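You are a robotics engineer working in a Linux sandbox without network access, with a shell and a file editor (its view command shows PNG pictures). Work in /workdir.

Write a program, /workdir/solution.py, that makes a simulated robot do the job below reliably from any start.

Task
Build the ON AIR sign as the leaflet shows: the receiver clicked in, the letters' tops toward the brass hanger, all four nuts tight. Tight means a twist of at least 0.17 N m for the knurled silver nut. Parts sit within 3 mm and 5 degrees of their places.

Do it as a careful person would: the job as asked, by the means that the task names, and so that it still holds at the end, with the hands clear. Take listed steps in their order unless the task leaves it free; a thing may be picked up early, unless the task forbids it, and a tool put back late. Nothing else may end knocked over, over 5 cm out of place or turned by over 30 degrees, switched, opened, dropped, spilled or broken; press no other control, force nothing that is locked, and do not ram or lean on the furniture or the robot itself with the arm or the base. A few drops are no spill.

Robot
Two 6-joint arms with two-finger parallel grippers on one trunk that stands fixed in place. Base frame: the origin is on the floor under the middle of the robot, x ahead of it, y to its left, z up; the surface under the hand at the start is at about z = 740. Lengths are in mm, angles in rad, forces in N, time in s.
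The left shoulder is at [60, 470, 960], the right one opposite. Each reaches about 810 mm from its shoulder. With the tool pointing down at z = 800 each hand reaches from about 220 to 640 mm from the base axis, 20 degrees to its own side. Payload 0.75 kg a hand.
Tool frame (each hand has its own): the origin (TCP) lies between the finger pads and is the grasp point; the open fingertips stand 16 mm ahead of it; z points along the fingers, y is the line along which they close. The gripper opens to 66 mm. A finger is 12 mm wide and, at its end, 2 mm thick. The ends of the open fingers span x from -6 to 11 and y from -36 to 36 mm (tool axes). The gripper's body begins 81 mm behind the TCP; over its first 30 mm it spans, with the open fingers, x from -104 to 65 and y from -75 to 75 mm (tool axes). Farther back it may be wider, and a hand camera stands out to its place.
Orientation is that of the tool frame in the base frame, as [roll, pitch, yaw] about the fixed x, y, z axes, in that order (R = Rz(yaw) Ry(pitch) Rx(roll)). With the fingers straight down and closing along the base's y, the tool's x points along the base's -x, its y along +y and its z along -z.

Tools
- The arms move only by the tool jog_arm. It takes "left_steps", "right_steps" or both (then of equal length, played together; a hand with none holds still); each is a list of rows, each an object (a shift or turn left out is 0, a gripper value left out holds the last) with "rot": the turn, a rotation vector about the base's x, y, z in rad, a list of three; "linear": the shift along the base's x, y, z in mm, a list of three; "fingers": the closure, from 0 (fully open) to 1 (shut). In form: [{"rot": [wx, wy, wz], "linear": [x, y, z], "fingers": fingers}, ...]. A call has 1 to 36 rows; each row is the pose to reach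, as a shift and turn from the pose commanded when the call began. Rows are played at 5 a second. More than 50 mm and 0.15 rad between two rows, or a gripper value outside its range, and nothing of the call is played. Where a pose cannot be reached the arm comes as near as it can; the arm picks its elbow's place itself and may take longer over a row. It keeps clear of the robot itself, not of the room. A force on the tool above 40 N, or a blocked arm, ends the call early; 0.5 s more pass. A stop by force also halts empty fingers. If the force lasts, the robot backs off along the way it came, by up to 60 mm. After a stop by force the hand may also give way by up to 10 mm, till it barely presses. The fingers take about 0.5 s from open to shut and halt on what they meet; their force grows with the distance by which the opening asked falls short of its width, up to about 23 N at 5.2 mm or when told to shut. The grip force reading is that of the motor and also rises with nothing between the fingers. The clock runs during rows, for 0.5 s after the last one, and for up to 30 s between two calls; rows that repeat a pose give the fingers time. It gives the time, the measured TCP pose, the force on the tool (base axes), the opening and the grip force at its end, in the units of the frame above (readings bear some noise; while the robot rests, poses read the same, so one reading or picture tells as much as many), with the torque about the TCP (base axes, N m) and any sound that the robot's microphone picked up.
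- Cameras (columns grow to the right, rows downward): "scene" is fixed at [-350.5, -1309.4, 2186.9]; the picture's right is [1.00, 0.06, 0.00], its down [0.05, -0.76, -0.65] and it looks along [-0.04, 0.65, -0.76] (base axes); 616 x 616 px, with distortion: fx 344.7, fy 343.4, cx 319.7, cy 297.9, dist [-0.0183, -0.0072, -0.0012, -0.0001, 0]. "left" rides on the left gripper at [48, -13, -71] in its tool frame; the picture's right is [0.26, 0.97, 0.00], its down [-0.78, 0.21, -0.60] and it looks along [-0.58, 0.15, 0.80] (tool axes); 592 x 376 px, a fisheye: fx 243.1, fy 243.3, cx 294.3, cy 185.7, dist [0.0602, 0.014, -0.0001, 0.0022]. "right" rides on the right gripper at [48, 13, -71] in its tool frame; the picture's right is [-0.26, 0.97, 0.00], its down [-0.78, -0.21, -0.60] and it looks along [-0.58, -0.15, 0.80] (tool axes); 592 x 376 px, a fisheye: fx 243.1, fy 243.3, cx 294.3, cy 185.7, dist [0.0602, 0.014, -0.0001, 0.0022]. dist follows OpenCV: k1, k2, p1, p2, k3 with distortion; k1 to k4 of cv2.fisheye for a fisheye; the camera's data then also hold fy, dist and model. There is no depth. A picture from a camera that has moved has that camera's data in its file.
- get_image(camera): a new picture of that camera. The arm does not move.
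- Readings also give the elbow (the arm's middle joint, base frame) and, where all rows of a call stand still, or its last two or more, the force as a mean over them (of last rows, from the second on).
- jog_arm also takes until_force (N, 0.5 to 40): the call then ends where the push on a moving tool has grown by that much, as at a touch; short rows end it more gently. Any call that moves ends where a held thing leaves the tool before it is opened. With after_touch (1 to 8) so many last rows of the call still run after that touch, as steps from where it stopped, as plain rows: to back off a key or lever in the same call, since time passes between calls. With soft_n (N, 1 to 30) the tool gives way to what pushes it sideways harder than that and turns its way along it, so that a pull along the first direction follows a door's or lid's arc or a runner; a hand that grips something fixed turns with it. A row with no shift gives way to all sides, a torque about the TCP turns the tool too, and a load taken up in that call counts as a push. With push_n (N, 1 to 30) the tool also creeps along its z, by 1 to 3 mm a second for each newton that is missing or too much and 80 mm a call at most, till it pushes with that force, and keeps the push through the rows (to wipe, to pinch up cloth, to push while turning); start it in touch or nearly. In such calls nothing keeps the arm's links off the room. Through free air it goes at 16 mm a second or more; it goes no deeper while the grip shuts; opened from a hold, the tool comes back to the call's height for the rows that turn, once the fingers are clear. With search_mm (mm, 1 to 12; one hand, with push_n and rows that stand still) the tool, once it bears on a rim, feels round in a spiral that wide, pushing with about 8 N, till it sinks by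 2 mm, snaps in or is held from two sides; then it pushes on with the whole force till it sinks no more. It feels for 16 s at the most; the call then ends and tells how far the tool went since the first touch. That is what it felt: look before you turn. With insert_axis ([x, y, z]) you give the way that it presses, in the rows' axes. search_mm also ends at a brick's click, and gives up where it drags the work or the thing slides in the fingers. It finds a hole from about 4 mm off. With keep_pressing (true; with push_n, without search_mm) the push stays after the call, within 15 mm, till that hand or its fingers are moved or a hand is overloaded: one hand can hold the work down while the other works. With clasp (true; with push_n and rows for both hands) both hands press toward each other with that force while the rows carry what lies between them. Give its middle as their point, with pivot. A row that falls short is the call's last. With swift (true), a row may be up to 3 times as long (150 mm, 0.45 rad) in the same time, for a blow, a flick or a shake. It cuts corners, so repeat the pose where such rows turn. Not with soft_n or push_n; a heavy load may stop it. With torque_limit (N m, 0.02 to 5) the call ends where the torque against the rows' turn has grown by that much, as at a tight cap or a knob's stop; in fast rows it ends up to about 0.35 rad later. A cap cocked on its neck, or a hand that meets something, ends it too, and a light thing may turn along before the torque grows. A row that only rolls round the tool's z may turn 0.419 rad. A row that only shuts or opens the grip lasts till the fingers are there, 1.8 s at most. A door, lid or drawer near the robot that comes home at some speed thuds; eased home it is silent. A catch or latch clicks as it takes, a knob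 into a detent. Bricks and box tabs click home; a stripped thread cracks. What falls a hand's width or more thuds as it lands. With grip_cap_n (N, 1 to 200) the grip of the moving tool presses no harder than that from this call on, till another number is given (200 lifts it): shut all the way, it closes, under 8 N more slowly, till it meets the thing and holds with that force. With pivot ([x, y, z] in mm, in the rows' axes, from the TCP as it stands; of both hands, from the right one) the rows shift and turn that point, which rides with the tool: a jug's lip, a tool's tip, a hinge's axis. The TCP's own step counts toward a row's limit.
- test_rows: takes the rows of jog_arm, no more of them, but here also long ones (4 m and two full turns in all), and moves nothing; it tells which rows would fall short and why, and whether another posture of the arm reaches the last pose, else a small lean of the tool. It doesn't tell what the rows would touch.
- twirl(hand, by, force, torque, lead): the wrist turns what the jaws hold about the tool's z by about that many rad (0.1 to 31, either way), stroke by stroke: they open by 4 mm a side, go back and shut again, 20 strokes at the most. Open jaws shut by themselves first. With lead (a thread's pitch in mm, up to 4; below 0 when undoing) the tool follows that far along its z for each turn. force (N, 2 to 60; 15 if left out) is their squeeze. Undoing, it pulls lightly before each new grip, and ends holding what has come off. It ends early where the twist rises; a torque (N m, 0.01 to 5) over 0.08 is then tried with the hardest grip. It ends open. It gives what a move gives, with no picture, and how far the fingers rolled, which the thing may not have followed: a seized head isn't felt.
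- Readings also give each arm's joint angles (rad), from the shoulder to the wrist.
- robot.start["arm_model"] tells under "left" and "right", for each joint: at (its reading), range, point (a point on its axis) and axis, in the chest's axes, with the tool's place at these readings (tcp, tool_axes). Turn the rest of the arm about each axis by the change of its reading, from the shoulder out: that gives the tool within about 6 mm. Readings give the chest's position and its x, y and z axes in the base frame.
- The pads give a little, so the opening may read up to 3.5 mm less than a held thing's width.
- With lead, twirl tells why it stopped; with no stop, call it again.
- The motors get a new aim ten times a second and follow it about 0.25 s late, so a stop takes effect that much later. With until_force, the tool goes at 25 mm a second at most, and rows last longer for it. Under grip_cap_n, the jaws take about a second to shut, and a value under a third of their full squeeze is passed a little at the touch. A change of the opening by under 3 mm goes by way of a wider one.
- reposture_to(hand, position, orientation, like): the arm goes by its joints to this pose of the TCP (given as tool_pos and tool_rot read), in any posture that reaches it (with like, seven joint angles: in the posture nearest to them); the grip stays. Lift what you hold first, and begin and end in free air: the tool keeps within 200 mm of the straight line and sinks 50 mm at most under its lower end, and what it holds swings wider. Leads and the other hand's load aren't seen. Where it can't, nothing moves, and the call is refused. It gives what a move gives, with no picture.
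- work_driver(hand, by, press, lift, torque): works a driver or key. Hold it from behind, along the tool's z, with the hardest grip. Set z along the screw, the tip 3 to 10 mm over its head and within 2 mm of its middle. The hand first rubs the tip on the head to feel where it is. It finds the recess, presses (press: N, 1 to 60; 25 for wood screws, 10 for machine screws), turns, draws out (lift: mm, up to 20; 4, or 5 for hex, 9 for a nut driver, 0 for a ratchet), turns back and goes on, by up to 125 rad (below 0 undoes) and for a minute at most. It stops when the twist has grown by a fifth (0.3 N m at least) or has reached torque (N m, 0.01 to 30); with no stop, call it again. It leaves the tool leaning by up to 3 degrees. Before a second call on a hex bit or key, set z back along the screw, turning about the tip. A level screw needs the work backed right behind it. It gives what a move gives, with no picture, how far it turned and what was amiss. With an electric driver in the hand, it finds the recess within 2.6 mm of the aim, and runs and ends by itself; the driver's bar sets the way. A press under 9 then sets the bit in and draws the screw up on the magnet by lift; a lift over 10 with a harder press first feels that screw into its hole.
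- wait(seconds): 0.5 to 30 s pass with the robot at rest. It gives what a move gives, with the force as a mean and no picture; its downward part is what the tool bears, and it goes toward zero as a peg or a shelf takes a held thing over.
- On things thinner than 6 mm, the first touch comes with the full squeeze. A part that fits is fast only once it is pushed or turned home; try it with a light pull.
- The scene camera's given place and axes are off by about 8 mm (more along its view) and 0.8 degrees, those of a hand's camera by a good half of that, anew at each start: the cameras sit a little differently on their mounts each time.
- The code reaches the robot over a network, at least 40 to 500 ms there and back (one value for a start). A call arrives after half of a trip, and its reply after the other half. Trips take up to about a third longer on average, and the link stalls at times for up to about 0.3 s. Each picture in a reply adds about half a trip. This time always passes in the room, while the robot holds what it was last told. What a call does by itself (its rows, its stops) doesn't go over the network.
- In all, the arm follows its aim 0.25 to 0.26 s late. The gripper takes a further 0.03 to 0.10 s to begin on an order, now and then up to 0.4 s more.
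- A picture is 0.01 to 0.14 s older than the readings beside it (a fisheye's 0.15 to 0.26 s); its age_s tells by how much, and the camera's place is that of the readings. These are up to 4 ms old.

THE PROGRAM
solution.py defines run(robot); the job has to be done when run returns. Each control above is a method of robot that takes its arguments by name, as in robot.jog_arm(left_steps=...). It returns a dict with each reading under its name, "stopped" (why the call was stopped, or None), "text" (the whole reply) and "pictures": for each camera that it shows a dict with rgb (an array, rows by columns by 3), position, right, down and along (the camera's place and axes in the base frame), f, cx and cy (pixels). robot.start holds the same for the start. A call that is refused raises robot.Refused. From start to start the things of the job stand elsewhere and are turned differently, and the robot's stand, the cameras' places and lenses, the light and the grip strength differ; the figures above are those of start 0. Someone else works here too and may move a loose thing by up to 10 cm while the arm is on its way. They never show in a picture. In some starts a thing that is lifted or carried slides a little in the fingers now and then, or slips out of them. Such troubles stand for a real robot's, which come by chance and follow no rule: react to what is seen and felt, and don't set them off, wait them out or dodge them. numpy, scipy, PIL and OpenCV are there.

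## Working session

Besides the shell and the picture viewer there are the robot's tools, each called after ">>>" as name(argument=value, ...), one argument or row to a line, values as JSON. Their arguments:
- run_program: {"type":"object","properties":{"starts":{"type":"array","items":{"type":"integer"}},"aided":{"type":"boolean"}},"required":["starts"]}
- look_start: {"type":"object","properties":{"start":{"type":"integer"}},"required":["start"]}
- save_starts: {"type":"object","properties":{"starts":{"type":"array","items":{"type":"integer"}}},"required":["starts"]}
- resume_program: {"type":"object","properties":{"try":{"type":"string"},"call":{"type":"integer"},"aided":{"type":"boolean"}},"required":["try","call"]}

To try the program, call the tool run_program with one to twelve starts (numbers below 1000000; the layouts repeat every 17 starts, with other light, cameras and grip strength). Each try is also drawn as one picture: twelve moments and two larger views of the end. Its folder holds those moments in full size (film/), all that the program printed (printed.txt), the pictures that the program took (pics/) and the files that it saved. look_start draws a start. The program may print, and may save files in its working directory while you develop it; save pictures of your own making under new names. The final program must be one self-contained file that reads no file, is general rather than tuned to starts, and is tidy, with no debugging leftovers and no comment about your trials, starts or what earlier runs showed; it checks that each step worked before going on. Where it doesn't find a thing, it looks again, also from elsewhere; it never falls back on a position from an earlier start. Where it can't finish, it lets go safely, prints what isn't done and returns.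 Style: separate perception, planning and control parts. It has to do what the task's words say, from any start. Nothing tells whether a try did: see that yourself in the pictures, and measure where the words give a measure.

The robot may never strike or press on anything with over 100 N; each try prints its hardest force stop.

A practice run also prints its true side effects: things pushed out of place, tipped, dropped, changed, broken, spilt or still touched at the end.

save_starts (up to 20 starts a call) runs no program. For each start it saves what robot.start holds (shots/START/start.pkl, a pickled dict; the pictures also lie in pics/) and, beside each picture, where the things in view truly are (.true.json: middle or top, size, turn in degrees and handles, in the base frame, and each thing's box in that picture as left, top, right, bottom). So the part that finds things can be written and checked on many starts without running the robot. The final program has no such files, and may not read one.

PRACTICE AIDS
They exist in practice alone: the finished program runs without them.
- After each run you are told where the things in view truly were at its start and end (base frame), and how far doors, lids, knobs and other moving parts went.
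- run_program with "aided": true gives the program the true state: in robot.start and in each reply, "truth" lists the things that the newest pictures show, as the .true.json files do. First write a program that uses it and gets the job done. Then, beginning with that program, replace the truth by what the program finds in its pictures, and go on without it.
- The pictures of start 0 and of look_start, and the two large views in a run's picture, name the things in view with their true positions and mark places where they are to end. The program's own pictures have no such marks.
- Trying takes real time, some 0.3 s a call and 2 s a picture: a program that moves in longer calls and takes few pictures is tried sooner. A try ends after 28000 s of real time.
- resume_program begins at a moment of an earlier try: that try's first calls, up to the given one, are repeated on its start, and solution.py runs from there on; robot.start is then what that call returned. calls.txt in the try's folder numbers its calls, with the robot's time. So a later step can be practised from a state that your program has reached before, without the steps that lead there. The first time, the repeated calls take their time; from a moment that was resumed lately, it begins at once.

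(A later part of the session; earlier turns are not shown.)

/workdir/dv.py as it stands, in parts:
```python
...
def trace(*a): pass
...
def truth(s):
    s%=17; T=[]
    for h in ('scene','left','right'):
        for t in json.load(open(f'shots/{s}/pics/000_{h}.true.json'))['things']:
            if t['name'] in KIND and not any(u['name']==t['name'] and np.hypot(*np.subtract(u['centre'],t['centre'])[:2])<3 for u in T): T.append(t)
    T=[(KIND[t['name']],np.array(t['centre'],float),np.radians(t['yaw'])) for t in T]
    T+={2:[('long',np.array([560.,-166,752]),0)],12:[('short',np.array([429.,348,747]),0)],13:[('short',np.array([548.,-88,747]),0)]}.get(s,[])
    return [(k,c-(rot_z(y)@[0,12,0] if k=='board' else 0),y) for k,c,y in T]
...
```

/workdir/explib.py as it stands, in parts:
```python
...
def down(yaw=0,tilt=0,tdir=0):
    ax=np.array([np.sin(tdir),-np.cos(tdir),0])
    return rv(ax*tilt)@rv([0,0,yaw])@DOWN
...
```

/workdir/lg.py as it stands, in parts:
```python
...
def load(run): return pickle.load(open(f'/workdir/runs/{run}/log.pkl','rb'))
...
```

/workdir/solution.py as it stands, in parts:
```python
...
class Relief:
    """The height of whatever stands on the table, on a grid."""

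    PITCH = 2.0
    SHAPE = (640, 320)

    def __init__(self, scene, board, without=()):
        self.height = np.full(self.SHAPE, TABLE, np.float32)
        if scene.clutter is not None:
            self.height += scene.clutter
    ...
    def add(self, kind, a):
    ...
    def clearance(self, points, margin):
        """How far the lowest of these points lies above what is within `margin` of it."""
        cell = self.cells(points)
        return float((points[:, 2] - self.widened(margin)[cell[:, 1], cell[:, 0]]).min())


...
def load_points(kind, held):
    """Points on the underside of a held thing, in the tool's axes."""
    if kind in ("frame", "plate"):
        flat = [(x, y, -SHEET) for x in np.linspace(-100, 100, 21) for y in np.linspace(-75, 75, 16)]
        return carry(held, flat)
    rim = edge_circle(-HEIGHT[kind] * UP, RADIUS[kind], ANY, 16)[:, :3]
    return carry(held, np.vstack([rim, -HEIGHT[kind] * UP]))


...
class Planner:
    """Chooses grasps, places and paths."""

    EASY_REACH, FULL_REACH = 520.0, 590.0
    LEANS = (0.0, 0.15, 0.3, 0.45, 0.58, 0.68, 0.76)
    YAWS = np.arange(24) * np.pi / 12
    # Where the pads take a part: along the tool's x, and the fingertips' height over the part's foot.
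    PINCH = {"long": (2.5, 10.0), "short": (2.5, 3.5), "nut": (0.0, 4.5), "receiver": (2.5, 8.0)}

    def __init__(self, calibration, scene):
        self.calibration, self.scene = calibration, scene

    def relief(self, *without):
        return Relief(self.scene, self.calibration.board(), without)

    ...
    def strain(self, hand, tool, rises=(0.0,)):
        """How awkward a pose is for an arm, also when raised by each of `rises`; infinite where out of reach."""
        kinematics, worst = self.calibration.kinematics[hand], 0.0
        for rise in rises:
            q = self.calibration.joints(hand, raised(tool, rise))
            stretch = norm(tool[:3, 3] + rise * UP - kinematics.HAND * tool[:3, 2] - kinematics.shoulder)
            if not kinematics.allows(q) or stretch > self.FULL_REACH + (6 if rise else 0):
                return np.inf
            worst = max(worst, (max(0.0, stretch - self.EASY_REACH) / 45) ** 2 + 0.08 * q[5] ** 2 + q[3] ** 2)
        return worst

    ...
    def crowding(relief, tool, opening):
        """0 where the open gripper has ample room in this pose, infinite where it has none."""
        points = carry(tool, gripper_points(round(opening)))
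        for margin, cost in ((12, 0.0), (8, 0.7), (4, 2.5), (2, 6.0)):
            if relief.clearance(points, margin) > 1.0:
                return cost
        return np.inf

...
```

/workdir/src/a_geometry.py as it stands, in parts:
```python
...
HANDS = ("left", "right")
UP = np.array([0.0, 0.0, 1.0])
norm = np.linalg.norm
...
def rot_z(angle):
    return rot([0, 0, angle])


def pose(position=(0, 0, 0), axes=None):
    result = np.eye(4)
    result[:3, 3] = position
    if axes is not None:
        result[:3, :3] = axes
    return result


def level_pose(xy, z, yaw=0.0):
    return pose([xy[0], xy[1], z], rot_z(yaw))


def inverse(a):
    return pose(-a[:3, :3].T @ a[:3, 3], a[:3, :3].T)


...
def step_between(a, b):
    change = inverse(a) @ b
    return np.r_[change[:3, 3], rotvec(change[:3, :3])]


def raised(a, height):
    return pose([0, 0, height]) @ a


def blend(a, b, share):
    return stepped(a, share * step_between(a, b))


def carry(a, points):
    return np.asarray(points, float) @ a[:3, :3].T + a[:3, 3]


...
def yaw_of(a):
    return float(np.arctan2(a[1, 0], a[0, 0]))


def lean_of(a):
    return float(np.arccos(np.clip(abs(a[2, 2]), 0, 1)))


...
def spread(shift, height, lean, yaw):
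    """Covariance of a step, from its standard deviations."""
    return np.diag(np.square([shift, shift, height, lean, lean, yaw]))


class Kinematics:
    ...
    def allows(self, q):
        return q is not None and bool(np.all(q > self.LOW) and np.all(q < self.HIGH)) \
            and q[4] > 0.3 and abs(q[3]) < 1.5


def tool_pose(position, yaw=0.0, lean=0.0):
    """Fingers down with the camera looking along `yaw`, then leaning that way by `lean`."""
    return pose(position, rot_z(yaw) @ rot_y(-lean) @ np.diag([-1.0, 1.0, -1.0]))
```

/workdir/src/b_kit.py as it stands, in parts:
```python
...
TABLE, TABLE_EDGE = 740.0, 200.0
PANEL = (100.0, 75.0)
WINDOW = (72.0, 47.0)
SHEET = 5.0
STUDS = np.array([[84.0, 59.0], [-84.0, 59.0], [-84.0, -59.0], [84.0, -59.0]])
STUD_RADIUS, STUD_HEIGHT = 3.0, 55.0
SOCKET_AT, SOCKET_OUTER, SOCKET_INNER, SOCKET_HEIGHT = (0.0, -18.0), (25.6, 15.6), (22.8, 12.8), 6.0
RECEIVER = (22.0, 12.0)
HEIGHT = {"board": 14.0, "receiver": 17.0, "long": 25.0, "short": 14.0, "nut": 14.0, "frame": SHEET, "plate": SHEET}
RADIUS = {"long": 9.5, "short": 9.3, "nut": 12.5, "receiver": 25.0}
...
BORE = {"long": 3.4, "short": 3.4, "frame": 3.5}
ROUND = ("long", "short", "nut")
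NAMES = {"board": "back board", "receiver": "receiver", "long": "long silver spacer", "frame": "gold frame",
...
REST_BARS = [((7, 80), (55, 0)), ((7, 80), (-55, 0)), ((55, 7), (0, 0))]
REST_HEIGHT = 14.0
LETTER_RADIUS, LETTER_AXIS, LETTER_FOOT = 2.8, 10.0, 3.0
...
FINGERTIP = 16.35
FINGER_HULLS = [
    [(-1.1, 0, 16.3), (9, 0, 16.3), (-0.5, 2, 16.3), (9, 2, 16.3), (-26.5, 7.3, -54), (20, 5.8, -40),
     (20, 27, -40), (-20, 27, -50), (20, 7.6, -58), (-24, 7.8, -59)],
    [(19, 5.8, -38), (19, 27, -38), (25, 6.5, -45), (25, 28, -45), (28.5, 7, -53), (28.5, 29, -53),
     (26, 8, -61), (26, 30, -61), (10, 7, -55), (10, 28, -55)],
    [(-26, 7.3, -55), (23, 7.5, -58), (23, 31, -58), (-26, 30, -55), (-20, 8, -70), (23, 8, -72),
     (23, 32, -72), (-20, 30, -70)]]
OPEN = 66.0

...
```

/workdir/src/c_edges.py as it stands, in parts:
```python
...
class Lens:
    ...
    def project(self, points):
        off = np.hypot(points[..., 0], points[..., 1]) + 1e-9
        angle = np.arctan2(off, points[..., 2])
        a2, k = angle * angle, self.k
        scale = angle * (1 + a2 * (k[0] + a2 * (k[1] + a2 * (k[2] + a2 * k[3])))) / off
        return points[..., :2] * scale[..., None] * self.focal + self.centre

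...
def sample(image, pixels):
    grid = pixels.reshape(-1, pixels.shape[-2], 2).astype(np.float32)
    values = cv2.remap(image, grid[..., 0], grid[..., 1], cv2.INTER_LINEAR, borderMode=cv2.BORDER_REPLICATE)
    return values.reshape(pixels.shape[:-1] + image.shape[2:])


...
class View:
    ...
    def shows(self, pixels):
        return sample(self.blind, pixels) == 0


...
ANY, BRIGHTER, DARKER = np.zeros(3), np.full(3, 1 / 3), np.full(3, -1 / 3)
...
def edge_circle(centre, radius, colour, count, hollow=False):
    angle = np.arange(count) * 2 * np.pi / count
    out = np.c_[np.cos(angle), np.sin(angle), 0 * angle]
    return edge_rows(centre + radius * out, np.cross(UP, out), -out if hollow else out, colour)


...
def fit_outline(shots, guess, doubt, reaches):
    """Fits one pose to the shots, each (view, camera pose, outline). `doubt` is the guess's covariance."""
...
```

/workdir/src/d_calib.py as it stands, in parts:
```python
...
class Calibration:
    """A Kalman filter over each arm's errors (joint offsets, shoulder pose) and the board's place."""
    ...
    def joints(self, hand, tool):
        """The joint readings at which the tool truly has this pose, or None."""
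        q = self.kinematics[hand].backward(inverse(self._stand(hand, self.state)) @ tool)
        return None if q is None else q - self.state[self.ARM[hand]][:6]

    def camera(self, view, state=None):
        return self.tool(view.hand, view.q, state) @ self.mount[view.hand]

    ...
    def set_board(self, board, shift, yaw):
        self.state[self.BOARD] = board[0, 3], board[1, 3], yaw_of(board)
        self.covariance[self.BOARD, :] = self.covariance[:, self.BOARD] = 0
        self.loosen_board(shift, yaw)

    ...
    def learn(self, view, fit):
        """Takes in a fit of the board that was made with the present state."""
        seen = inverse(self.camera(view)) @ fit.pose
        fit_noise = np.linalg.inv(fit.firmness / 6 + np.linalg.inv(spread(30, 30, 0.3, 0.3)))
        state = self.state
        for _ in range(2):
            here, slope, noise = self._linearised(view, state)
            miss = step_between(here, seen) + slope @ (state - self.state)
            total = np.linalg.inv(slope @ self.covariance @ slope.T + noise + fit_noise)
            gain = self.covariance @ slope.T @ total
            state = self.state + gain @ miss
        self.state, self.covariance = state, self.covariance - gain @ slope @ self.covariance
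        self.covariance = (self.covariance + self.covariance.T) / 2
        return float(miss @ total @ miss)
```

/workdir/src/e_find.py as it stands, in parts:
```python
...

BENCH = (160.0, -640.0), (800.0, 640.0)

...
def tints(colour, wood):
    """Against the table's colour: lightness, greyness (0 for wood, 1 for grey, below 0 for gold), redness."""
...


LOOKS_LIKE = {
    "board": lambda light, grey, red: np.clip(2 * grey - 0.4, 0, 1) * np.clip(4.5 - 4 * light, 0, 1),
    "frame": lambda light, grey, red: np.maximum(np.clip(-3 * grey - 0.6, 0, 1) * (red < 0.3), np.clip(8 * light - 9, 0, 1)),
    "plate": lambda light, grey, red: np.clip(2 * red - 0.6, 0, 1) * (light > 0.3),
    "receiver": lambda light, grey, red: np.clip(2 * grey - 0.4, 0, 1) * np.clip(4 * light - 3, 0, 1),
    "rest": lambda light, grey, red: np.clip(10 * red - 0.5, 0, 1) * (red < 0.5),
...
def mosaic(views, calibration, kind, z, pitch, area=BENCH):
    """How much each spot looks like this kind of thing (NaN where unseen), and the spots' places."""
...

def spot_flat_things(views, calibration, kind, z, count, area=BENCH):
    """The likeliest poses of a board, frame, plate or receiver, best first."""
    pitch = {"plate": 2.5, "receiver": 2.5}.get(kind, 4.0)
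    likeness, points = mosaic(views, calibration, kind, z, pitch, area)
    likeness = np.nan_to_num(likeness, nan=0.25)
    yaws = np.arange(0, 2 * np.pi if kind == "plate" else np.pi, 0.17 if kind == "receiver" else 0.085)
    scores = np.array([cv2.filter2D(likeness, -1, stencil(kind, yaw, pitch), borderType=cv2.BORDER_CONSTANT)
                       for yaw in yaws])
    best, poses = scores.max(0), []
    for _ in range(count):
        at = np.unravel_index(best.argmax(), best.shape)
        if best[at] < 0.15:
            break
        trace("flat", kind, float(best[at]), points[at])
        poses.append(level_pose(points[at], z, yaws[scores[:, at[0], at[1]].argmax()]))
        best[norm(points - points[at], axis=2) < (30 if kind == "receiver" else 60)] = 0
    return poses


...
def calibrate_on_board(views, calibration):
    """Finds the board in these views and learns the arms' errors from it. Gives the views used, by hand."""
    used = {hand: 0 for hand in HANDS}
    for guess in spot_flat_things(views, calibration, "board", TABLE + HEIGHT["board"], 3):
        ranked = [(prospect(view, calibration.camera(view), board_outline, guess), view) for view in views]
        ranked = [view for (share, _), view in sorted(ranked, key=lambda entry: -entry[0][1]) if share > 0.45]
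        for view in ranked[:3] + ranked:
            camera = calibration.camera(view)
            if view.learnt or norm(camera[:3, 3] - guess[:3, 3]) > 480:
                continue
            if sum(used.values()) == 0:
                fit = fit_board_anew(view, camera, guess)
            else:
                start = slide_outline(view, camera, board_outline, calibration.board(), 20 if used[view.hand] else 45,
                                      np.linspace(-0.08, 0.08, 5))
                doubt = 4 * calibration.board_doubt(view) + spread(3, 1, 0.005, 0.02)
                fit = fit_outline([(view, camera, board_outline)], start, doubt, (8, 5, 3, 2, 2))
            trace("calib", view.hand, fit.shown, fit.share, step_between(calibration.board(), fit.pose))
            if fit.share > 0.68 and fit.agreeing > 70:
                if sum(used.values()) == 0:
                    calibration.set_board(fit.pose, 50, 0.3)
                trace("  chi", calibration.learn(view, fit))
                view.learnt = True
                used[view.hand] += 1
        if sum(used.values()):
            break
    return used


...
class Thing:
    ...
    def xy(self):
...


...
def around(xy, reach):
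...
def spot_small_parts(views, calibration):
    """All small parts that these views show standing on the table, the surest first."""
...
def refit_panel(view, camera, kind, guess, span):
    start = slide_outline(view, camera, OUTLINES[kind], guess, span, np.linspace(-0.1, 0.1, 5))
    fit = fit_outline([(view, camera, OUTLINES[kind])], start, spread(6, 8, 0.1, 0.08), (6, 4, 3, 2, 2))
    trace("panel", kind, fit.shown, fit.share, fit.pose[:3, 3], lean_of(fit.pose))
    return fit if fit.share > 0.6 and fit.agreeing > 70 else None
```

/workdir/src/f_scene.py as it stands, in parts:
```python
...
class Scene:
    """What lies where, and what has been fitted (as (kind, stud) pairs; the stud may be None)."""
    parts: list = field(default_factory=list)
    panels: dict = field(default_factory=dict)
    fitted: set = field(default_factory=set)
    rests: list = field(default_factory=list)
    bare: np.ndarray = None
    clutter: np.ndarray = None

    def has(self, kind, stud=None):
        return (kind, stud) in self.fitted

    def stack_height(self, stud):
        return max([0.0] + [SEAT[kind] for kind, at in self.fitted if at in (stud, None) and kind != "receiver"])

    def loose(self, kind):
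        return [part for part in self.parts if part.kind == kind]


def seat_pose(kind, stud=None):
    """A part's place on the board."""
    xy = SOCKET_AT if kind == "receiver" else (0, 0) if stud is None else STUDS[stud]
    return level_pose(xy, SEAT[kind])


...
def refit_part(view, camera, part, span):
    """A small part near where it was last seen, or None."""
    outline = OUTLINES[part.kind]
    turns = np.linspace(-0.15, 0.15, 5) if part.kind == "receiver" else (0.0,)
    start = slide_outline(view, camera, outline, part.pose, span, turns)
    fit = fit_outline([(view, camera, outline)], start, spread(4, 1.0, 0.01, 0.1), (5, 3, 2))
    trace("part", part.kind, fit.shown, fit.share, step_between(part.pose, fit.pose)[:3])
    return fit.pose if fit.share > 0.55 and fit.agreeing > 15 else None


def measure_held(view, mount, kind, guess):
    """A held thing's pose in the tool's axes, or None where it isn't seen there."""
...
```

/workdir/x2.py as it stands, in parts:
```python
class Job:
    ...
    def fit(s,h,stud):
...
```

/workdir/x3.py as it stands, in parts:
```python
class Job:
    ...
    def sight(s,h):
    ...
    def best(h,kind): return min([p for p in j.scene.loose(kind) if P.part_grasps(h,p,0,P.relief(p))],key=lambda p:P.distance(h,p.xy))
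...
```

View /workdir/tmp/a.png

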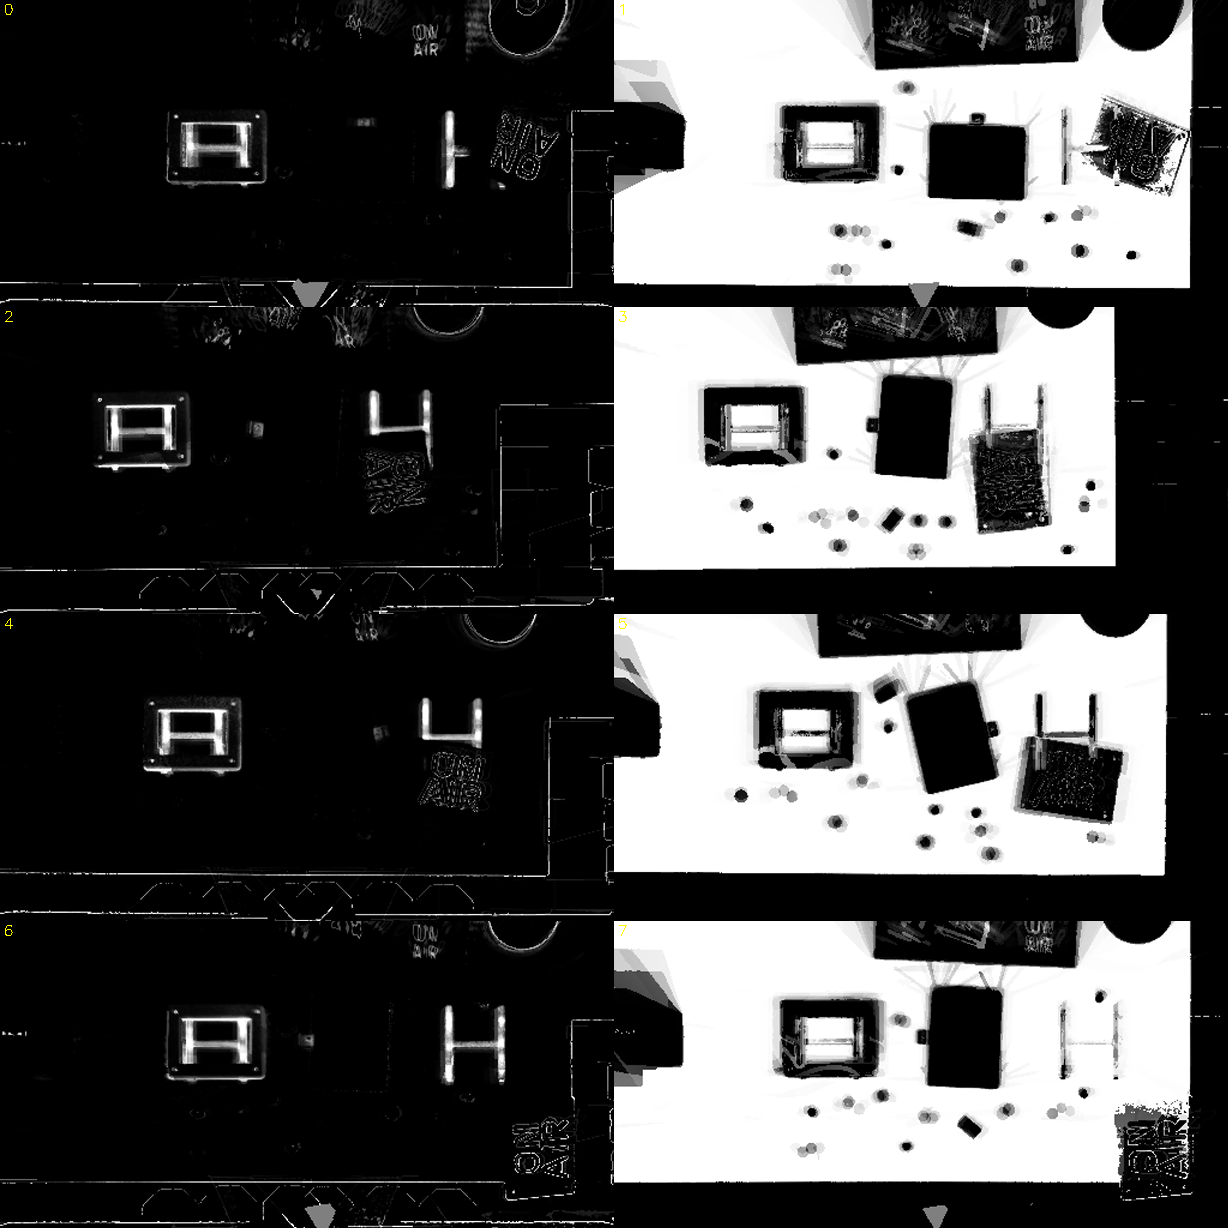

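```bash
cd /workdir && python - <<'E'
import re
p='src/e_find.py'; s=open(p).read()
s=s.replace('''def spot_flat_things(views, calibration, kind, z, count, area=BENCH):
    """The likeliest poses of a board, frame, plate or receiver, best first."""''','''def spot_flat_things(views, calibration, kind, z, count, area=BENCH, near=None):
    """The likeliest poses of a board, frame, plate, rest or receiver, best first."""''')
s=s.replace('0.17 if kind == "receiver" else 0.085)','np.pi / (18 if kind == "receiver" else 36))')
s=s.replace('''    best, poses = scores.max(0), []
''','''    best, poses = scores.max(0), []
    if near is not None:
        best *= np.exp(-(norm(points[..., :2] - near, axis=2) / 330) ** 2)
''')
s=s.replace('if best[at] < 0.15:','if best[at] < (0.1 if kind == "rest" else 0.15):')
s=s.replace('        trace("flat", kind, float(best[at]), points[at])\n','')
s=s.replace('''                trace("  chi", calibration.learn(view, fit))
''','''                calibration.learn(view, fit)
''')
s+='''
def spot_rest(views, calibration, panel):
    """The rest under or beside a panel, or None."""
    poses = spot_flat_things(views, calibration, "rest", TABLE + REST_HEIGHT, 1, around(panel.xy, 300), panel.xy)
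    return poses[0] if poses else None


def looks_bare(view, camera, points):
    """The share of these points at which the view shows the table; 0 unless most of them are in sight."""
    pixels = view.lens.project(carry(inverse(camera), points))
    shown = view.shows(pixels)
    if shown.mean() < 0.7:
        return 0.0
    return float(LOOKS_LIKE["table"](*tints(sample(view.image, pixels), view.wood))[shown].mean())


'''
s=s.replace('''else None


def spot_rest''','''else None


def spot_rest''').replace('else None\n\n\n\ndef spot_rest','else None\n\n\ndef spot_rest')
open(p,'w').write(s)
p='src/d_calib.py'; s=open(p).read()
s=s.replace("        return float(miss @ total @ miss)\n","")
open(p,'w').write(s)

p='src/f_scene.py'; s=open(p).read()
s=s.replace('''    rests: list = field(default_factory=list)
    bare: np.ndarray = None
    clutter: np.ndarray = None
''','''    rests: dict = field(default_factory=dict)
    bare: np.ndarray = None
''')
s=s.replace('''def seat_pose(''','''def lies_over(panel, xy, margin):
    return bool(np.all(np.abs(carry(inverse(panel), np.r_[xy, panel[2, 3]])[:2]) < np.add(PANEL, margin)))


def update_parts(scene, views, calibration):
    """Strikes off the parts that these views show to be gone, and adds the new ones."""
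    def gone(part):
        face = carry(part.pose, edge_circle(np.zeros(3), 6.5, ANY, 12)[:, :3])
        return any(looks_bare(view, calibration.camera(view), face) > 0.9 for view in views
                   if norm(calibration.camera(view)[:3, 3] - part.pose[:3, 3]) < 330)

    covers = [calibration.board()] + [panel.pose for panel in scene.panels.values()]
    found = [part for part in spot_small_parts(views, calibration)
             if part.weight > 0.15 and not any(lies_over(cover, part.xy, -2) for cover in covers)]
    kept = [old for old in scene.parts if all(norm(old.xy - new.xy) > 17 for new in found) and not gone(old)]
    scene.parts = found + kept
    trace("parts", *["%s(%d,%d)%.1f" % (part.kind, *part.xy, part.weight) for part in scene.parts])


def map_bare_table(scene, views, calibration):
    """Marks where there is table with nothing on it but the board or small parts."""
    likeness, points = mosaic(views, calibration, "table", TABLE, GRID)
    bare = np.nan_to_num(likeness) > 0.55
    bare |= np.all(np.abs(carry(inverse(calibration.board()), points)[..., :2]) < np.add(PANEL, (12, 28)), axis=2)
    for part in scene.parts:
        bare |= norm(points[..., :2] - part.xy, axis=2) < RADIUS[part.kind] + 14
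    bare = cv2.morphologyEx(bare.astype(np.uint8), cv2.MORPH_CLOSE, np.ones((4, 4), np.uint8))
    scene.bare = (bare > 0) & (points[..., 0] > TABLE_EDGE)


def seat_pose(''')
s=s.replace('''    trace("part", part.kind, fit.shown, fit.share, step_between(part.pose, fit.pose)[:3])
    return fit.pose if fit.share > 0.55 and fit.agreeing > 15 else None
''','''    trace("part", part.kind, fit.shown, fit.share, step_between(part.pose, fit.pose)[:3])
    if fit.share < 0.55 or fit.agreeing < 15:
        return None
    return level_pose(fit.pose[:2, 3], part.pose[2, 3], yaw_of(fit.pose if part.kind == "receiver" else part.pose))
''')
s=s.replace('part.pose, span, turns)\n    fit = fit_outline([(view, camera, outline)], start, spread(4, 1.0,','part.pose, span, turns)\n    fit = fit_outline([(view, camera, outline)], start, spread(4, 0.7,')
open(p,'w').write(s)
p='src/e_find.py'; s=open(p).read()
s=s.replace('BENCH = (160.0, -640.0), (800.0, 640.0)','BENCH, GRID = ((160.0, -640.0), (800.0, 640.0)), 2.0')
open(p,'w').write(s)
E
cat > src/g_plan.py <<'E'
# =====================================================================================
# Planning
# =====================================================================================

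def corners(a, half, centre=(0, 0)):
    signs = np.array([(1, 1), (-1, 1), (-1, -1), (1, -1)])
    return carry(a, np.c_[centre + signs * half, np.zeros(4)])


def board_corners(board):
    return np.vstack([corners(board, PANEL), corners(board, *HANGER)])


GRID_POINTS = np.stack(np.meshgrid(*[np.arange(BENCH[0][i], BENCH[1][i], GRID) for i in (0, 1)]), -1)


def cells(points):
    cell = np.round((np.asarray(points)[..., :2] - BENCH[0]) / GRID).astype(np.int32)
    return np.clip(cell, 0, np.subtract(GRID_POINTS.shape[1::-1], 1)).astype(np.int32)


def value_at(grid, points):
    cell = cells(points)
    return grid[cell[..., 1], cell[..., 0]]


def hull_mask(points):
    return cv2.fillConvexPoly(np.zeros(GRID_POINTS.shape[:2], np.uint8), cv2.convexHull(cells(points)), 1) > 0


def distance_to(mask):
    return GRID * cv2.distanceTransform((~mask).astype(np.uint8), cv2.DIST_L2, 5)


class Relief:
    """The height of whatever stands on the table, on a grid."""

    def __init__(self, scene, board, without=()):
        self.height = np.full(GRID_POINTS.shape[:2], TABLE, np.float32)
        self._widened = {}
        for rest, (half, centre) in itertools.product(scene.rests.values(), REST_BARS):
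            self._box(rest, half, centre)
        for thing in scene.parts + list(scene.panels.values()):
            if thing not in without:
                self._add(thing.kind, thing.pose)
        if board is not None:
            self._add("board", board)
            for kind, stud in scene.fitted:
                self._add(kind, board @ seat_pose(kind, stud))

    def _box(self, a, half, centre=(0, 0), above=0.0):
        inside = hull_mask(corners(a, half, centre))
        slope = -a[:2, 2] / a[2, 2]
        top = a[2, 3] + above + (GRID_POINTS[inside] - a[:2, 3]) @ slope
        self.height[inside] = np.maximum(self.height[inside], top)

    def _disc(self, centre, radius):
        inside = hull_mask(edge_circle(centre, radius, ANY, 16)[:, :3])
        self.height[inside] = np.maximum(self.height[inside], centre[2])

    def _add(self, kind, a):
        if kind in ROUND:
            self._disc(a[:3, 3], RADIUS[kind])
        elif kind == "receiver":
            self._box(a, RECEIVER)
        elif kind == "frame":
            for sign in (-1, 1):
                self._box(a, (PANEL[0], 14), (0, 61 * sign))
                self._box(a, (14, PANEL[1]), (86 * sign, 0))
        elif kind == "plate":
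            self._box(a, PANEL)
            self._box(a, (62, 55), above=13)
        else:
            self._box(a, PANEL)
            self._box(a, *HANGER)
            for stud in STUDS:
                self._disc(carry(a, np.r_[stud, STUD_HEIGHT]), STUD_RADIUS)

    def clearance(self, points, margin):
        """How far the lowest of these points lies above what is within `margin` of it."""
        if margin not in self._widened:
            size = 2 * int(round(margin / GRID)) + 1
            self._widened[margin] = cv2.dilate(self.height, cv2.getStructuringElement(cv2.MORPH_ELLIPSE, (size, size)))
        return float((points[:, 2] - value_at(self._widened[margin], points)).min())


@functools.lru_cache(maxsize=None)
def gripper_points(gap):
    points = []
    for side, hull in itertools.product((-1, 1), FINGER_HULLS[:2]):
        ends = np.array(hull, float)
        ends[:, 1] = side * (ends[:, 1] + gap / 2)
        points += [np.linspace(a, b, int(norm(a - b) / 4) + 2) for a, b in itertools.combinations(ends, 2)]
    for low, high in GRIPPER_BOXES:
        grid = np.stack(np.meshgrid(*[np.linspace(a, b, int((b - a) / 9) + 2) for a, b in zip(low, high)]), -1)
        points.append(grid.reshape(-1, 3))
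    return np.vstack(points)


def load_points(load):
    """Points on the underside of a held thing, in the tool's axes."""
    if load.kind in PANELS:
        flat = [(x, y, -SHEET) for x in np.linspace(-100, 100, 21) for y in np.linspace(-75, 75, 16)]
        return carry(load.pose, flat)
    foot = -HEIGHT[load.kind] * UP
    return carry(load.pose, np.vstack([edge_circle(foot, RADIUS[load.kind], ANY, 16)[:, :3], foot]))


def pinch(xy, tips, yaw, lean=0.0, along=2.5):
    """The tool's pose with the pads' point `along` over xy and the fingertips' lowest corner at height `tips`."""
    height = tips + (FINGERTIP - 10) * np.cos(lean) + 6.5 * np.sin(lean)
    return tool_pose([xy[0], xy[1], height], yaw, lean) @ pose([-along, 0, -10.0])


@dataclass
class Grasp:
    """`grip` is the tool's pose in the axes of the thing."""
    hand: str
    grip: np.ndarray
    width: float
    opening: float
    cost: float = 0.0


PANEL_GRIPS = {"frame": [(pinch((0, 61 * side), -9.8, yaw), 28.0, 46.0) for side in (-1, 1) for yaw in (0, np.pi)],
               "plate": [(pinch((0, -12), 2.0, yaw), 2 * LETTER_RADIUS, 18.0) for yaw in (np.pi / 2, -np.pi / 2)]}


def cheapest(options):
    """Of (cost, choice) pairs, the choice with the least finite cost, or None."""
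    cost, choice = min(options, key=lambda option: option[0], default=(np.inf, None))
    return choice if np.isfinite(cost) else None


class Planner:
    """Chooses grasps, places and paths."""

    EASY_REACH, FULL_REACH = 520.0, 590.0
    LEANS = (0.0, 0.15, 0.3, 0.45, 0.58, 0.68, 0.76)
    YAWS = np.arange(24) * np.pi / 12
    # Where upright pads take a part: along the tool's x, and the fingertips' height over the part's foot.
    PINCH = {"long": (2.5, 10.0), "short": (2.5, 3.5), "nut": (0.5, 3.0), "receiver": (2.5, 8.0)}

    def __init__(self, calibration, scene):
        self.calibration, self.scene = calibration, scene

    def relief(self, *without):
        return Relief(self.scene, self.calibration.board(), without)

    def distance(self, hand, xy):
        return norm(np.asarray(xy)[..., :2] - self.calibration.kinematics[hand].shoulder[:2], axis=-1)

    def nearer_hand(self, xy):
        return min(HANDS, key=lambda hand: self.distance(hand, xy))

    def strain(self, hand, tool, rises=(0.0, 80.0)):
        """How awkward a pose is for an arm, also when raised by each of `rises`; infinite where out of reach."""
        kinematics, worst = self.calibration.kinematics[hand], 0.0
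        for rise in rises:
            stretch = norm(tool[:3, 3] + rise * UP - kinematics.HAND * tool[:3, 2] - kinematics.shoulder)
            if stretch > self.FULL_REACH + (6 if rise else 0):
                return np.inf
            q = self.calibration.joints(hand, raised(tool, rise))
            if not kinematics.allows(q):
                return np.inf
            worst = max(worst, (max(0.0, stretch - self.EASY_REACH) / 45) ** 2 + 0.08 * q[5] ** 2 + q[3] ** 2)
        return worst

    @staticmethod
    def crowding(relief, tool, opening):
        """0 where the open gripper has ample room in this pose, infinite where it has none."""
        points = carry(tool, gripper_points(round(opening)))
        for margin, cost in ((12, 0.0), (8, 0.7), (4, 2.5), (2, 6.0)):
            if relief.clearance(points, margin) > 0.3:
                return cost
        return np.inf

    def _grasp(self, hand, thing, tool, width, relief):
        cost, room = self.strain(hand, tool), 0
        if np.isfinite(cost):
            crowding, room = min((self.crowding(relief, tool, min(width + room, OPEN)) + extra, room)
                                 for room, extra in ((18, 0), (11, 1)))
            cost += crowding
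        return cost, Grasp(hand, inverse(thing) @ tool, width, min(width + room, OPEN), cost)

    def part_grasp(self, hand, part, lean, relief):
        """The best way to take a small part from the table with this hand and lean, or None."""
        if part.kind == "receiver":
            ways = [(yaw_of(part.pose) + k * np.pi / 2, 2 * RECEIVER[1 - k % 2]) for k in range(0, 4, 1 if lean else 2)]
        else:
            ways = [(yaw, 2 * RADIUS[part.kind]) for yaw in self.YAWS]
        along, tips = self.PINCH[part.kind] if lean == 0 else (2.5, 3.0 + 0.5 * (HEIGHT[part.kind] - 14))
        tips += part.pose[2, 3] - HEIGHT[part.kind]
        return cheapest(self._grasp(hand, part.pose, pinch(part.xy, tips, yaw, lean, along), width, relief)
                        for yaw, width in ways)

    def panel_grasp(self, panel, place):
        """The grasp that suits both where the panel lies and this place for it (the frame fits either way round)."""
        places = [place, place @ pose(axes=rot_z(np.pi))][:2 if panel.kind == "frame" else 1]
        options = []
        for hand, (grip, width, opening) in itertools.product(HANDS, PANEL_GRIPS[panel.kind]):
            cost = self.strain(hand, panel.pose @ grip) + min(self.strain(hand, a @ grip, (0, 45)) for a in places)
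            options.append((cost, Grasp(hand, grip, width, opening, cost)))
        return cheapest(options)

    def board_grasp(self, goal):
        """A hold on the socket's walls by which the board can be slid to the goal, or None."""
        board, relief, options = self.calibration.board(), self.relief(), []
        for hand, lean, k in itertools.product(HANDS, self.LEANS, range(4)):
            grip = pinch(SOCKET_AT, 1.0, k * np.pi / 2, lean)
            cost, grasp = self._grasp(hand, board, board @ grip, 2 * SOCKET_OUTER[1 - k % 2], relief)
            options.append((cost + self.strain(hand, goal @ grip) + 6 * lean + 0.5 * (k % 2), grasp))
        return cheapest(options)

    def site_cost(self, board):
        """How awkward it is to build the sign with the board here."""
        studs = carry(board, np.c_[STUDS, np.zeros(4)])
        reach = np.min([self.distance(hand, studs) for hand in HANDS], axis=0)
        if reach.max() > 562 or board_corners(board)[:, 0].min() < TABLE_EDGE + 8:
            return np.inf
        grasps = [self.panel_grasp(panel, board @ seat_pose(kind)) for kind, panel in self.scene.panels.items()]
        socket = carry(board, np.r_[SOCKET_AT, 0])
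        if None in grasps or self.distance(self.nearer_hand(socket), socket) > 570:
            return np.inf
        return ((np.maximum(reach - 490, 0) / 45) ** 2).sum() + sum(grasp.cost for grasp in grasps)

    def sweep(self, goal):
        """The part of the table that the board passes over on its way to the goal."""
        board = self.calibration.board()
        return hull_mask(np.vstack([board_corners(blend(board, goal, share)) for share in np.linspace(0, 1, 5)]))

    def in_the_way(self, sweep):
        room = distance_to(sweep & ~hull_mask(board_corners(self.calibration.board())))
        return [part for part in self.scene.parts if value_at(room, part.xy) < RADIUS[part.kind] + 13]

    def site(self):
        """Where both arms together reach all of the sign from above, and the board can be slid to; or None."""
        board = self.calibration.board()
        fixtures = Relief(self.scene, None, self.scene.parts).height > TABLE
        blocked = (distance_to(fixtures) < 7) & (distance_to(hull_mask(board_corners(board))) > 3)
        goals = [level_pose((x, y), board[2, 3], yaw_of(board) + turn) for x in range(290, 400, 12)
                 for y in range(-60, 61, 20) for turn in np.radians([0, -12, 12, -25, 25, -42, 42])]
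        options = []
        for goal in goals:
            cost = self.site_cost(goal)
            if np.isfinite(cost) and not (blocked & self.sweep(goal)).any():
                turn = abs(step_between(board, goal)[5])
                options.append((cost + 1.2 * len(self.in_the_way(self.sweep(goal))) + 1.5 * turn, goal))
        options.sort(key=lambda option: option[0])
        return next((goal for _, goal in options[:40:3] if self.board_grasp(goal)), None)

    def transfer(self, part, taker, keep_free=None):
        """A grasp, and a place for the part from which `taker` can fetch it (or nearer to that); or None."""
        relief = self.relief(part)
        room = distance_to(~self.scene.bare | (relief.height > TABLE))[::4, ::4] - RADIUS[part.kind]
        if keep_free is not None:
            room = np.minimum(room, distance_to(keep_free)[::4, ::4] - RADIUS[part.kind] - 6)
        spots, room = GRID_POINTS[::4, ::4][room > 14], room[room > 14]
        reach = self.distance(taker, spots)
        costs = (np.maximum(32 - room, 0) / 5 + np.maximum(reach - 510, 0) / 25 + 8 * (reach > 570)
                 + np.maximum(330 - reach, 0) / 25 + np.maximum(250 - spots[:, 0], 0) / 15 + norm(spots - part.xy, axis=1) / 300)
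        costs[norm(spots - part.xy, axis=1) < 25] = np.inf
        options = []
        for hand, lean in itertools.product(HANDS, self.LEANS):
            grasp = self.part_grasp(hand, part, lean, relief)
            if grasp is None:
                continue
            beyond = np.maximum(self.distance(hand, spots) - 200 * np.sin(lean) - self.EASY_REACH, 0)
            ranked = np.argsort(costs + np.where(beyond < 62, (beyond / 45) ** 2, np.inf))[:24:4]
            for spot, yaw in itertools.product(ranked, self.YAWS[::2]):
                place = level_pose(spots[spot], part.pose[2, 3], yaw)
                cost = grasp.cost + 4 * lean + costs[spot] + self.strain(hand, place @ grasp.grip)
                if np.isfinite(cost):
                    options.append((cost + self.crowding(relief, place @ grasp.grip, grasp.opening), (grasp, place)))
        return cheapest(options)

    def seat_for(self, hand, load, stud):
        """The held part's place on the board, turned to suit the arm and the camera; or None."""
        board, relief, options = self.calibration.board(), self.relief(), []
        for spin in self.YAWS if load.kind in ROUND else (0,) if load.kind == "plate" else (0, np.pi):
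            seat = seat_pose(load.kind, stud) @ pose(axes=rot_z(spin))
            tool = seat @ inverse(load.pose)
            cost = self.strain(hand, board @ tool, (0, 45))
            if stud is not None and np.isfinite(cost):
                cost += 3 * norm(tool[:2, 0] + (0, np.sign(STUDS[stud][1])))
                cost += min(self.crowding(relief, board @ raised(tool, 6), 32), 8) / 2
            options.append((cost, seat))
        return cheapest(options)

    def viewpoint(self, xy, turn=0.0):
        """A hand and a pose from which its camera sees the table round this spot."""
        hand = self.nearer_hand(xy)
        shoulder, far = self.calibration.kinematics[hand].shoulder[:2], self.distance(hand, xy)
        outward = (xy - shoulder) / far
        heading = np.arctan2(outward[1], outward[0]) + turn
        offset = xy - 25 * np.array([np.cos(heading), np.sin(heading)]) - shoulder
        position = shoulder + offset / norm(offset) * np.clip(norm(offset), 240, 540)
        return hand, tool_pose([*position, 915], heading, 0.0 if far < 570 or turn else 0.2)

    def path(self, hand, start, goal, points, relief):
        """Tool poses from start to goal: up, across above everything, and down. None where out of reach."""
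        ends = [self.calibration.joints(hand, tool) for tool in (start, goal)]
        if any(q is None for q in ends):
            return None
        across = []
        for share in np.linspace(0, 1, 25):
            tool = self.calibration.tool(hand, ends[0] + share * (ends[1] - ends[0]))
            across.append(raised(tool, start[2, 3] + share * (goal[2, 3] - start[2, 3]) - tool[2, 3]))
        lowest = np.array([tool[2, 3] + 14 - relief.clearance(carry(tool, points), 16) for tool in across])
        if all(tool[2, 3] >= low for tool, low in zip(across, lowest)):
            return across
        level = max(lowest.max(), min(start[2, 3], goal[2, 3]))
        return [start] + [raised(tool, max(0.0, level - tool[2, 3])) for tool in across] + [goal]


E
python - <<'E'
p='/workdir/src/b_kit.py'; s=open(p).read()
s=s.replace('WINDOW = ','HANGER = (14.0, 12.0), (0.0, 87.0)\nWINDOW = ')
s=s.replace('ROUND = ("long", "short", "nut")','ROUND, PANELS = ("long", "short", "nut"), ("frame", "plate")')
s=s.replace('OPEN = 66.0','GRIPPER_BOXES = [((-104, -75, -111), (65, 75, -81)), ((28, -36, -85), (66, 36, -62))]\nOPEN = 66.0')
open(p,'w').write(s)
E
cat > t14.py <<'E'
from dv import *
import dv
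def scene_of(s):
    T=truth(s); C=Calibration(); S=Scene(); rests={}
    for k,c,y in T:
        if k=='board': C.set_board(level_pose(c,754,y),1,.01)
        elif k in PANELS: S.panels[k]=Thing(k,level_pose(c,759,y))
        else: S.parts.append(Thing(k,level_pose(c,TABLE+HEIGHT[k],y)))
    f=S.panels['frame'].xy; S.rests={'frame':level_pose(f,754,np.pi/2),'plate':level_pose(f-[0,540],754,np.pi/2)}
    g=GRID_POINTS; S.bare=(g[...,0]>200)&(g[...,0]<615)&(g[...,1]>-470)&(g[...,1]<560)
    S.parts=[p for p in S.parts if not lies_over(S.panels['plate'].pose,p.xy,-2)]
    return C,S,Planner(C,S)
if __name__=='__main__':
  for s in range(17):
    C,S,P=scene_of(s); t0=time.time(); g=P.site(); t1=time.time()-t0
    if g is None: print(s,'NO SITE'); continue
    gr=P.board_grasp(g); sw=P.sweep(g); way=P.in_the_way(sw); o=[]
    for p in way:
        t0=time.time(); r=P.transfer(p,P.nearer_hand(p.xy),sw); t2=time.time()-t0
        if r is None: o.append(p.kind+' NONE'); continue
        o.append('%s %s l%.2f c%.1f->%d,%d'%(p.kind,r[0].hand[0],lean_of(r[0].grip),r[0].cost,*r[1][:2,3])); p.pose=r[1]
    print(s,'%.1fs %.1fs'%(t1,t2),g[:2,3],'turn %d'%np.degrees(step_between(C.board(),g)[5]),'cost %.1f'%P.site_cost(g),gr.hand,'lean %.2f w %d c %.1f'%(lean_of(gr.grip),gr.width,gr.cost),o)
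E
python t14.py
```

```text
0 1.1s 0.4s [290. -60.] turn 0 cost 2.2 right lean 0.00 w 31 c 0.1 ['long r l0.00 c0.0->296,-240', 'receiver r l0.00 c0.0->360,-400']
1 0.6s 0.4s [314. -40.] turn -25 cost 1.8 right lean 0.45 w 51 c 1.6 ['long l l0.00 c0.0->256,112', 'short l l0.00 c0.0->352,128', 'receiver r l0.00 c0.0->272,-224']
2 0.8s 0.5s [290.   0.] turn 0 cost 0.2 right lean 0.00 w 31 c 0.1 ['short l l0.00 c0.0->304,152', 'short r l0.00 c0.0->312,-216', 'nut l l0.00 c0.0->368,232', 'nut r l0.00 c0.0->368,-232']
3 1.0s 0.4s [314.   0.] turn 0 cost 0.9 left lean 0.30 w 31 c 2.1 ['short l l0.00 c0.0->256,184']
4 0.2s 0.3s [326.   0.] turn 0 cost 3.5 right lean 0.58 w 51 c 2.6 ['long l l0.00 c0.0->248,136', 'receiver l l0.00 c0.0->424,168', 'nut l l0.15 c0.0->288,224', 'nut r l0.00 c0.0->272,-128']
5 1.2s 0.2s [302.   0.] turn 0 cost 0.8 left lean 0.15 w 31 c 0.8 ['long l l0.00 c0.1->296,176', 'short l l0.00 c0.0->344,200', 'receiver r l0.00 c0.1->264,-160']
6 1.2s 0.5s [302.   0.] turn 0 cost 0.6 right lean 0.00 w 31 c 0.4 ['long r l0.00 c0.0->256,-168', 'receiver l l0.00 c0.1->272,184', 'nut r l0.00 c0.0->288,-216']
7 NO SITE
8 0.3s 0.5s [314.   0.] turn -11 cost 3.3 right lean 0.30 w 31 c 2.3 ['short r l0.00 c0.0->352,-176', 'long r l0.00 c0.0->304,-200', 'short r l0.15 c0.0->336,-240', 'nut r l0.00 c0.1->248,-184']
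9 0.3s 0.5s [314. -20.] turn 0 cost 2.9 left lean 0.15 w 31 c 1.5 ['short r l0.00 c0.0->264,-160', 'nut l l0.00 c0.0->272,128']
10 1.2s 0.4s [302.   0.] turn 0 cost 0.7 left lean 0.00 w 31 c 0.2 ['receiver r l0.00 c0.2->256,-184', 'nut l l0.00 c0.0->264,184']
11 1.1s 0.5s [290. -20.] turn 0 cost 0.5 right lean 0.00 w 31 c 1.0 ['long r l0.00 c0.0->336,-192', 'short l l0.00 c0.0->280,128', 'receiver r l0.15 c0.1->400,-216', 'nut r l0.00 c0.0->264,-216']
12 0.3s 0.3s [314.   0.] turn 0 cost 3.1 left lean 0.30 w 31 c 1.2 ['short r l0.00 c0.0->392,-136', 'long l l0.00 c0.0->320,144', 'receiver l l0.00 c0.7->256,160']
13 1.3s 0.6s [290. -20.] turn 0 cost 0.5 right lean 0.00 w 31 c 0.8 ['short r l0.00 c0.0->264,-176', 'nut r l0.00 c0.1->392,-192']
14 1.2s 0.4s [290.   0.] turn 0 cost 0.5 left lean 0.00 w 31 c 1.1 ['receiver r l0.00 c0.0->368,-160']
15 0.3s 0.2s [314. -20.] turn 0 cost 2.8 right lean 0.30 w 31 c 1.2 ['long r l0.15 c0.2->320,-176', 'short l l0.00 c0.0->360,120', 'receiver r l0.00 c0.0->344,-240']
16 0.9s 0.4s [314.   0.] turn 0 cost 0.8 left lean 0.30 w 31 c 1.5 ['long r l0.15 c0.3->440,-136', 'long r l0.00 c0.3->384,-152', 'long l l0.00 c0.0->272,168', 'short r l0.00 c0.0->272,-152', 'receiver l l0.00 c0.0->352,304', 'nut r l0.00 c0.0->304,-200']
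```

```bash
cd /workdir && python - <<'E'
from t14 import *
C,S,P=scene_of(7); b=C.board(); g=level_pose((320,0),754,yaw_of(b))
print(P.site_cost(g),[P.panel_grasp(p,g@seat_pose(k)) for k,p in S.panels.items()],P.board_grasp(g))
for grip,_,_ in PANEL_GRIPS['plate']:
    t=S.panels['plate'].pose@grip; print(t[:3,3],P.distance('right',t[:3,3]),C.joints('right',t),P.strain('right',t))
E
```

```text
inf [Grasp(hand='left', grip=array([[  1.  ,  -0.  ,   0.  ,  -2.5 ],
       [ -0.  ,  -1.  ,   0.  , -61.  ],
       [  0.  ,   0.  ,  -1.  ,   6.55],
       [  0.  ,   0.  ,   0.  ,   1.  ]]), width=28.0, opening=46.0, cost=np.float64(0.2909890686980856)), None] Grasp(hand='left', grip=array([[  1.  ,  -0.  ,   0.  ,  -2.5 ],
       [ -0.  ,  -1.  ,   0.  , -18.  ],
       [  0.  ,   0.  ,  -1.  ,  17.35],
       [  0.  ,   0.  ,   0.  ,   1.  ]]), width=31.2, opening=49.2, cost=np.float64(0.02042927653209157))
[ 550.74 -145.29  777.35] 588.4456666511986 [ 0.58  1.11  0.68  0.    1.36 -2.96] inf
[ 555.35 -143.33  777.35] 593.3627751356372 [0.58 1.14 0.6  0.   1.4  0.18] inf
```

```bash
cd /workdir && python - <<'E'
p='src/g_plan.py'; s=open(p).read()
a=s.index('PANEL_GRIPS = {'); b=s.index('def cheapest')
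s=s[:a]+'''# The frame is taken by the middle of a long bar, the plate by the letter I: (grip, width, opening).
PANEL_GRIPS = {"frame": [(pinch((0, 61 * side), -9.8, yaw, lean), 28.0, 46.0)
                         for side in (-1, 1) for yaw in (0, np.pi) for lean in (0, 0.25)],
               "plate": [(pinch((0, -12), 2.0, yaw, lean), 2 * LETTER_RADIUS, 18.0)
                         for yaw in (np.pi / 2, -np.pi / 2) for lean in (0, 0.2, 0.4)]}


'''+s[b:]
s=s.replace('''            options.append((cost, Grasp(hand, grip, width, opening, cost)))''','''            cost += 12 * lean_of(grip)
            options.append((cost, Grasp(hand, grip, width, opening, cost)))''')
open(p,'w').write(s)
E
python - <<'E'
from t14 import *
for s in range(17):
    C,S,P=scene_of(s); g=P.site(); print(s,g[:2,3],[(gr.hand[0],round(lean_of(gr.grip),2),round(float(gr.cost),1)) for gr in [P.panel_grasp(p,g@seat_pose(k)) for k,p in S.panels.items()]])
E
```

```text
0 [290. -60.] [('l', 0.0, 1.0), ('r', 0.0, 0.3)]
1 [314. -40.] [('l', 0.0, 1.2), ('r', 0.0, 0.5)]
2 [290.   0.] [('l', 0.0, 0.1), ('r', 0.0, 0.2)]
3 [314.   0.] [('l', 0.0, 0.1), ('r', 0.0, 0.7)]
4 [326.   0.] [('l', 0.0, 0.3), ('r', 0.0, 0.6)]
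5 [302.   0.] [('l', 0.0, 0.1), ('r', 0.0, 0.5)]
6 [302.   0.] [('l', 0.0, 0.1), ('r', 0.0, 0.4)]
7 [314.  20.] [('l', 0.0, 0.3), ('r', 0.2, 3.4)]
8 [314.   0.] [('l', 0.0, 0.4), ('r', 0.0, 1.1)]
9 [314. -20.] [('l', 0.0, 0.4), ('r', 0.0, 0.6)]
10 [302.   0.] [('l', 0.0, 0.1), ('r', 0.0, 0.5)]
11 [290. -20.] [('l', 0.0, 0.1), ('r', 0.0, 0.4)]
12 [314.   0.] [('l', 0.0, 0.4), ('r', 0.0, 0.9)]
13 [290. -20.] [('l', 0.0, 0.1), ('r', 0.0, 0.4)]
14 [290.   0.] [('l', 0.0, 0.1), ('r', 0.0, 0.4)]
15 [314. -20.] [('l', 0.0, 0.4), ('r', 0.0, 0.3)]
16 [314.   0.] [('l', 0.0, 0.1), ('r', 0.0, 0.6)]
```

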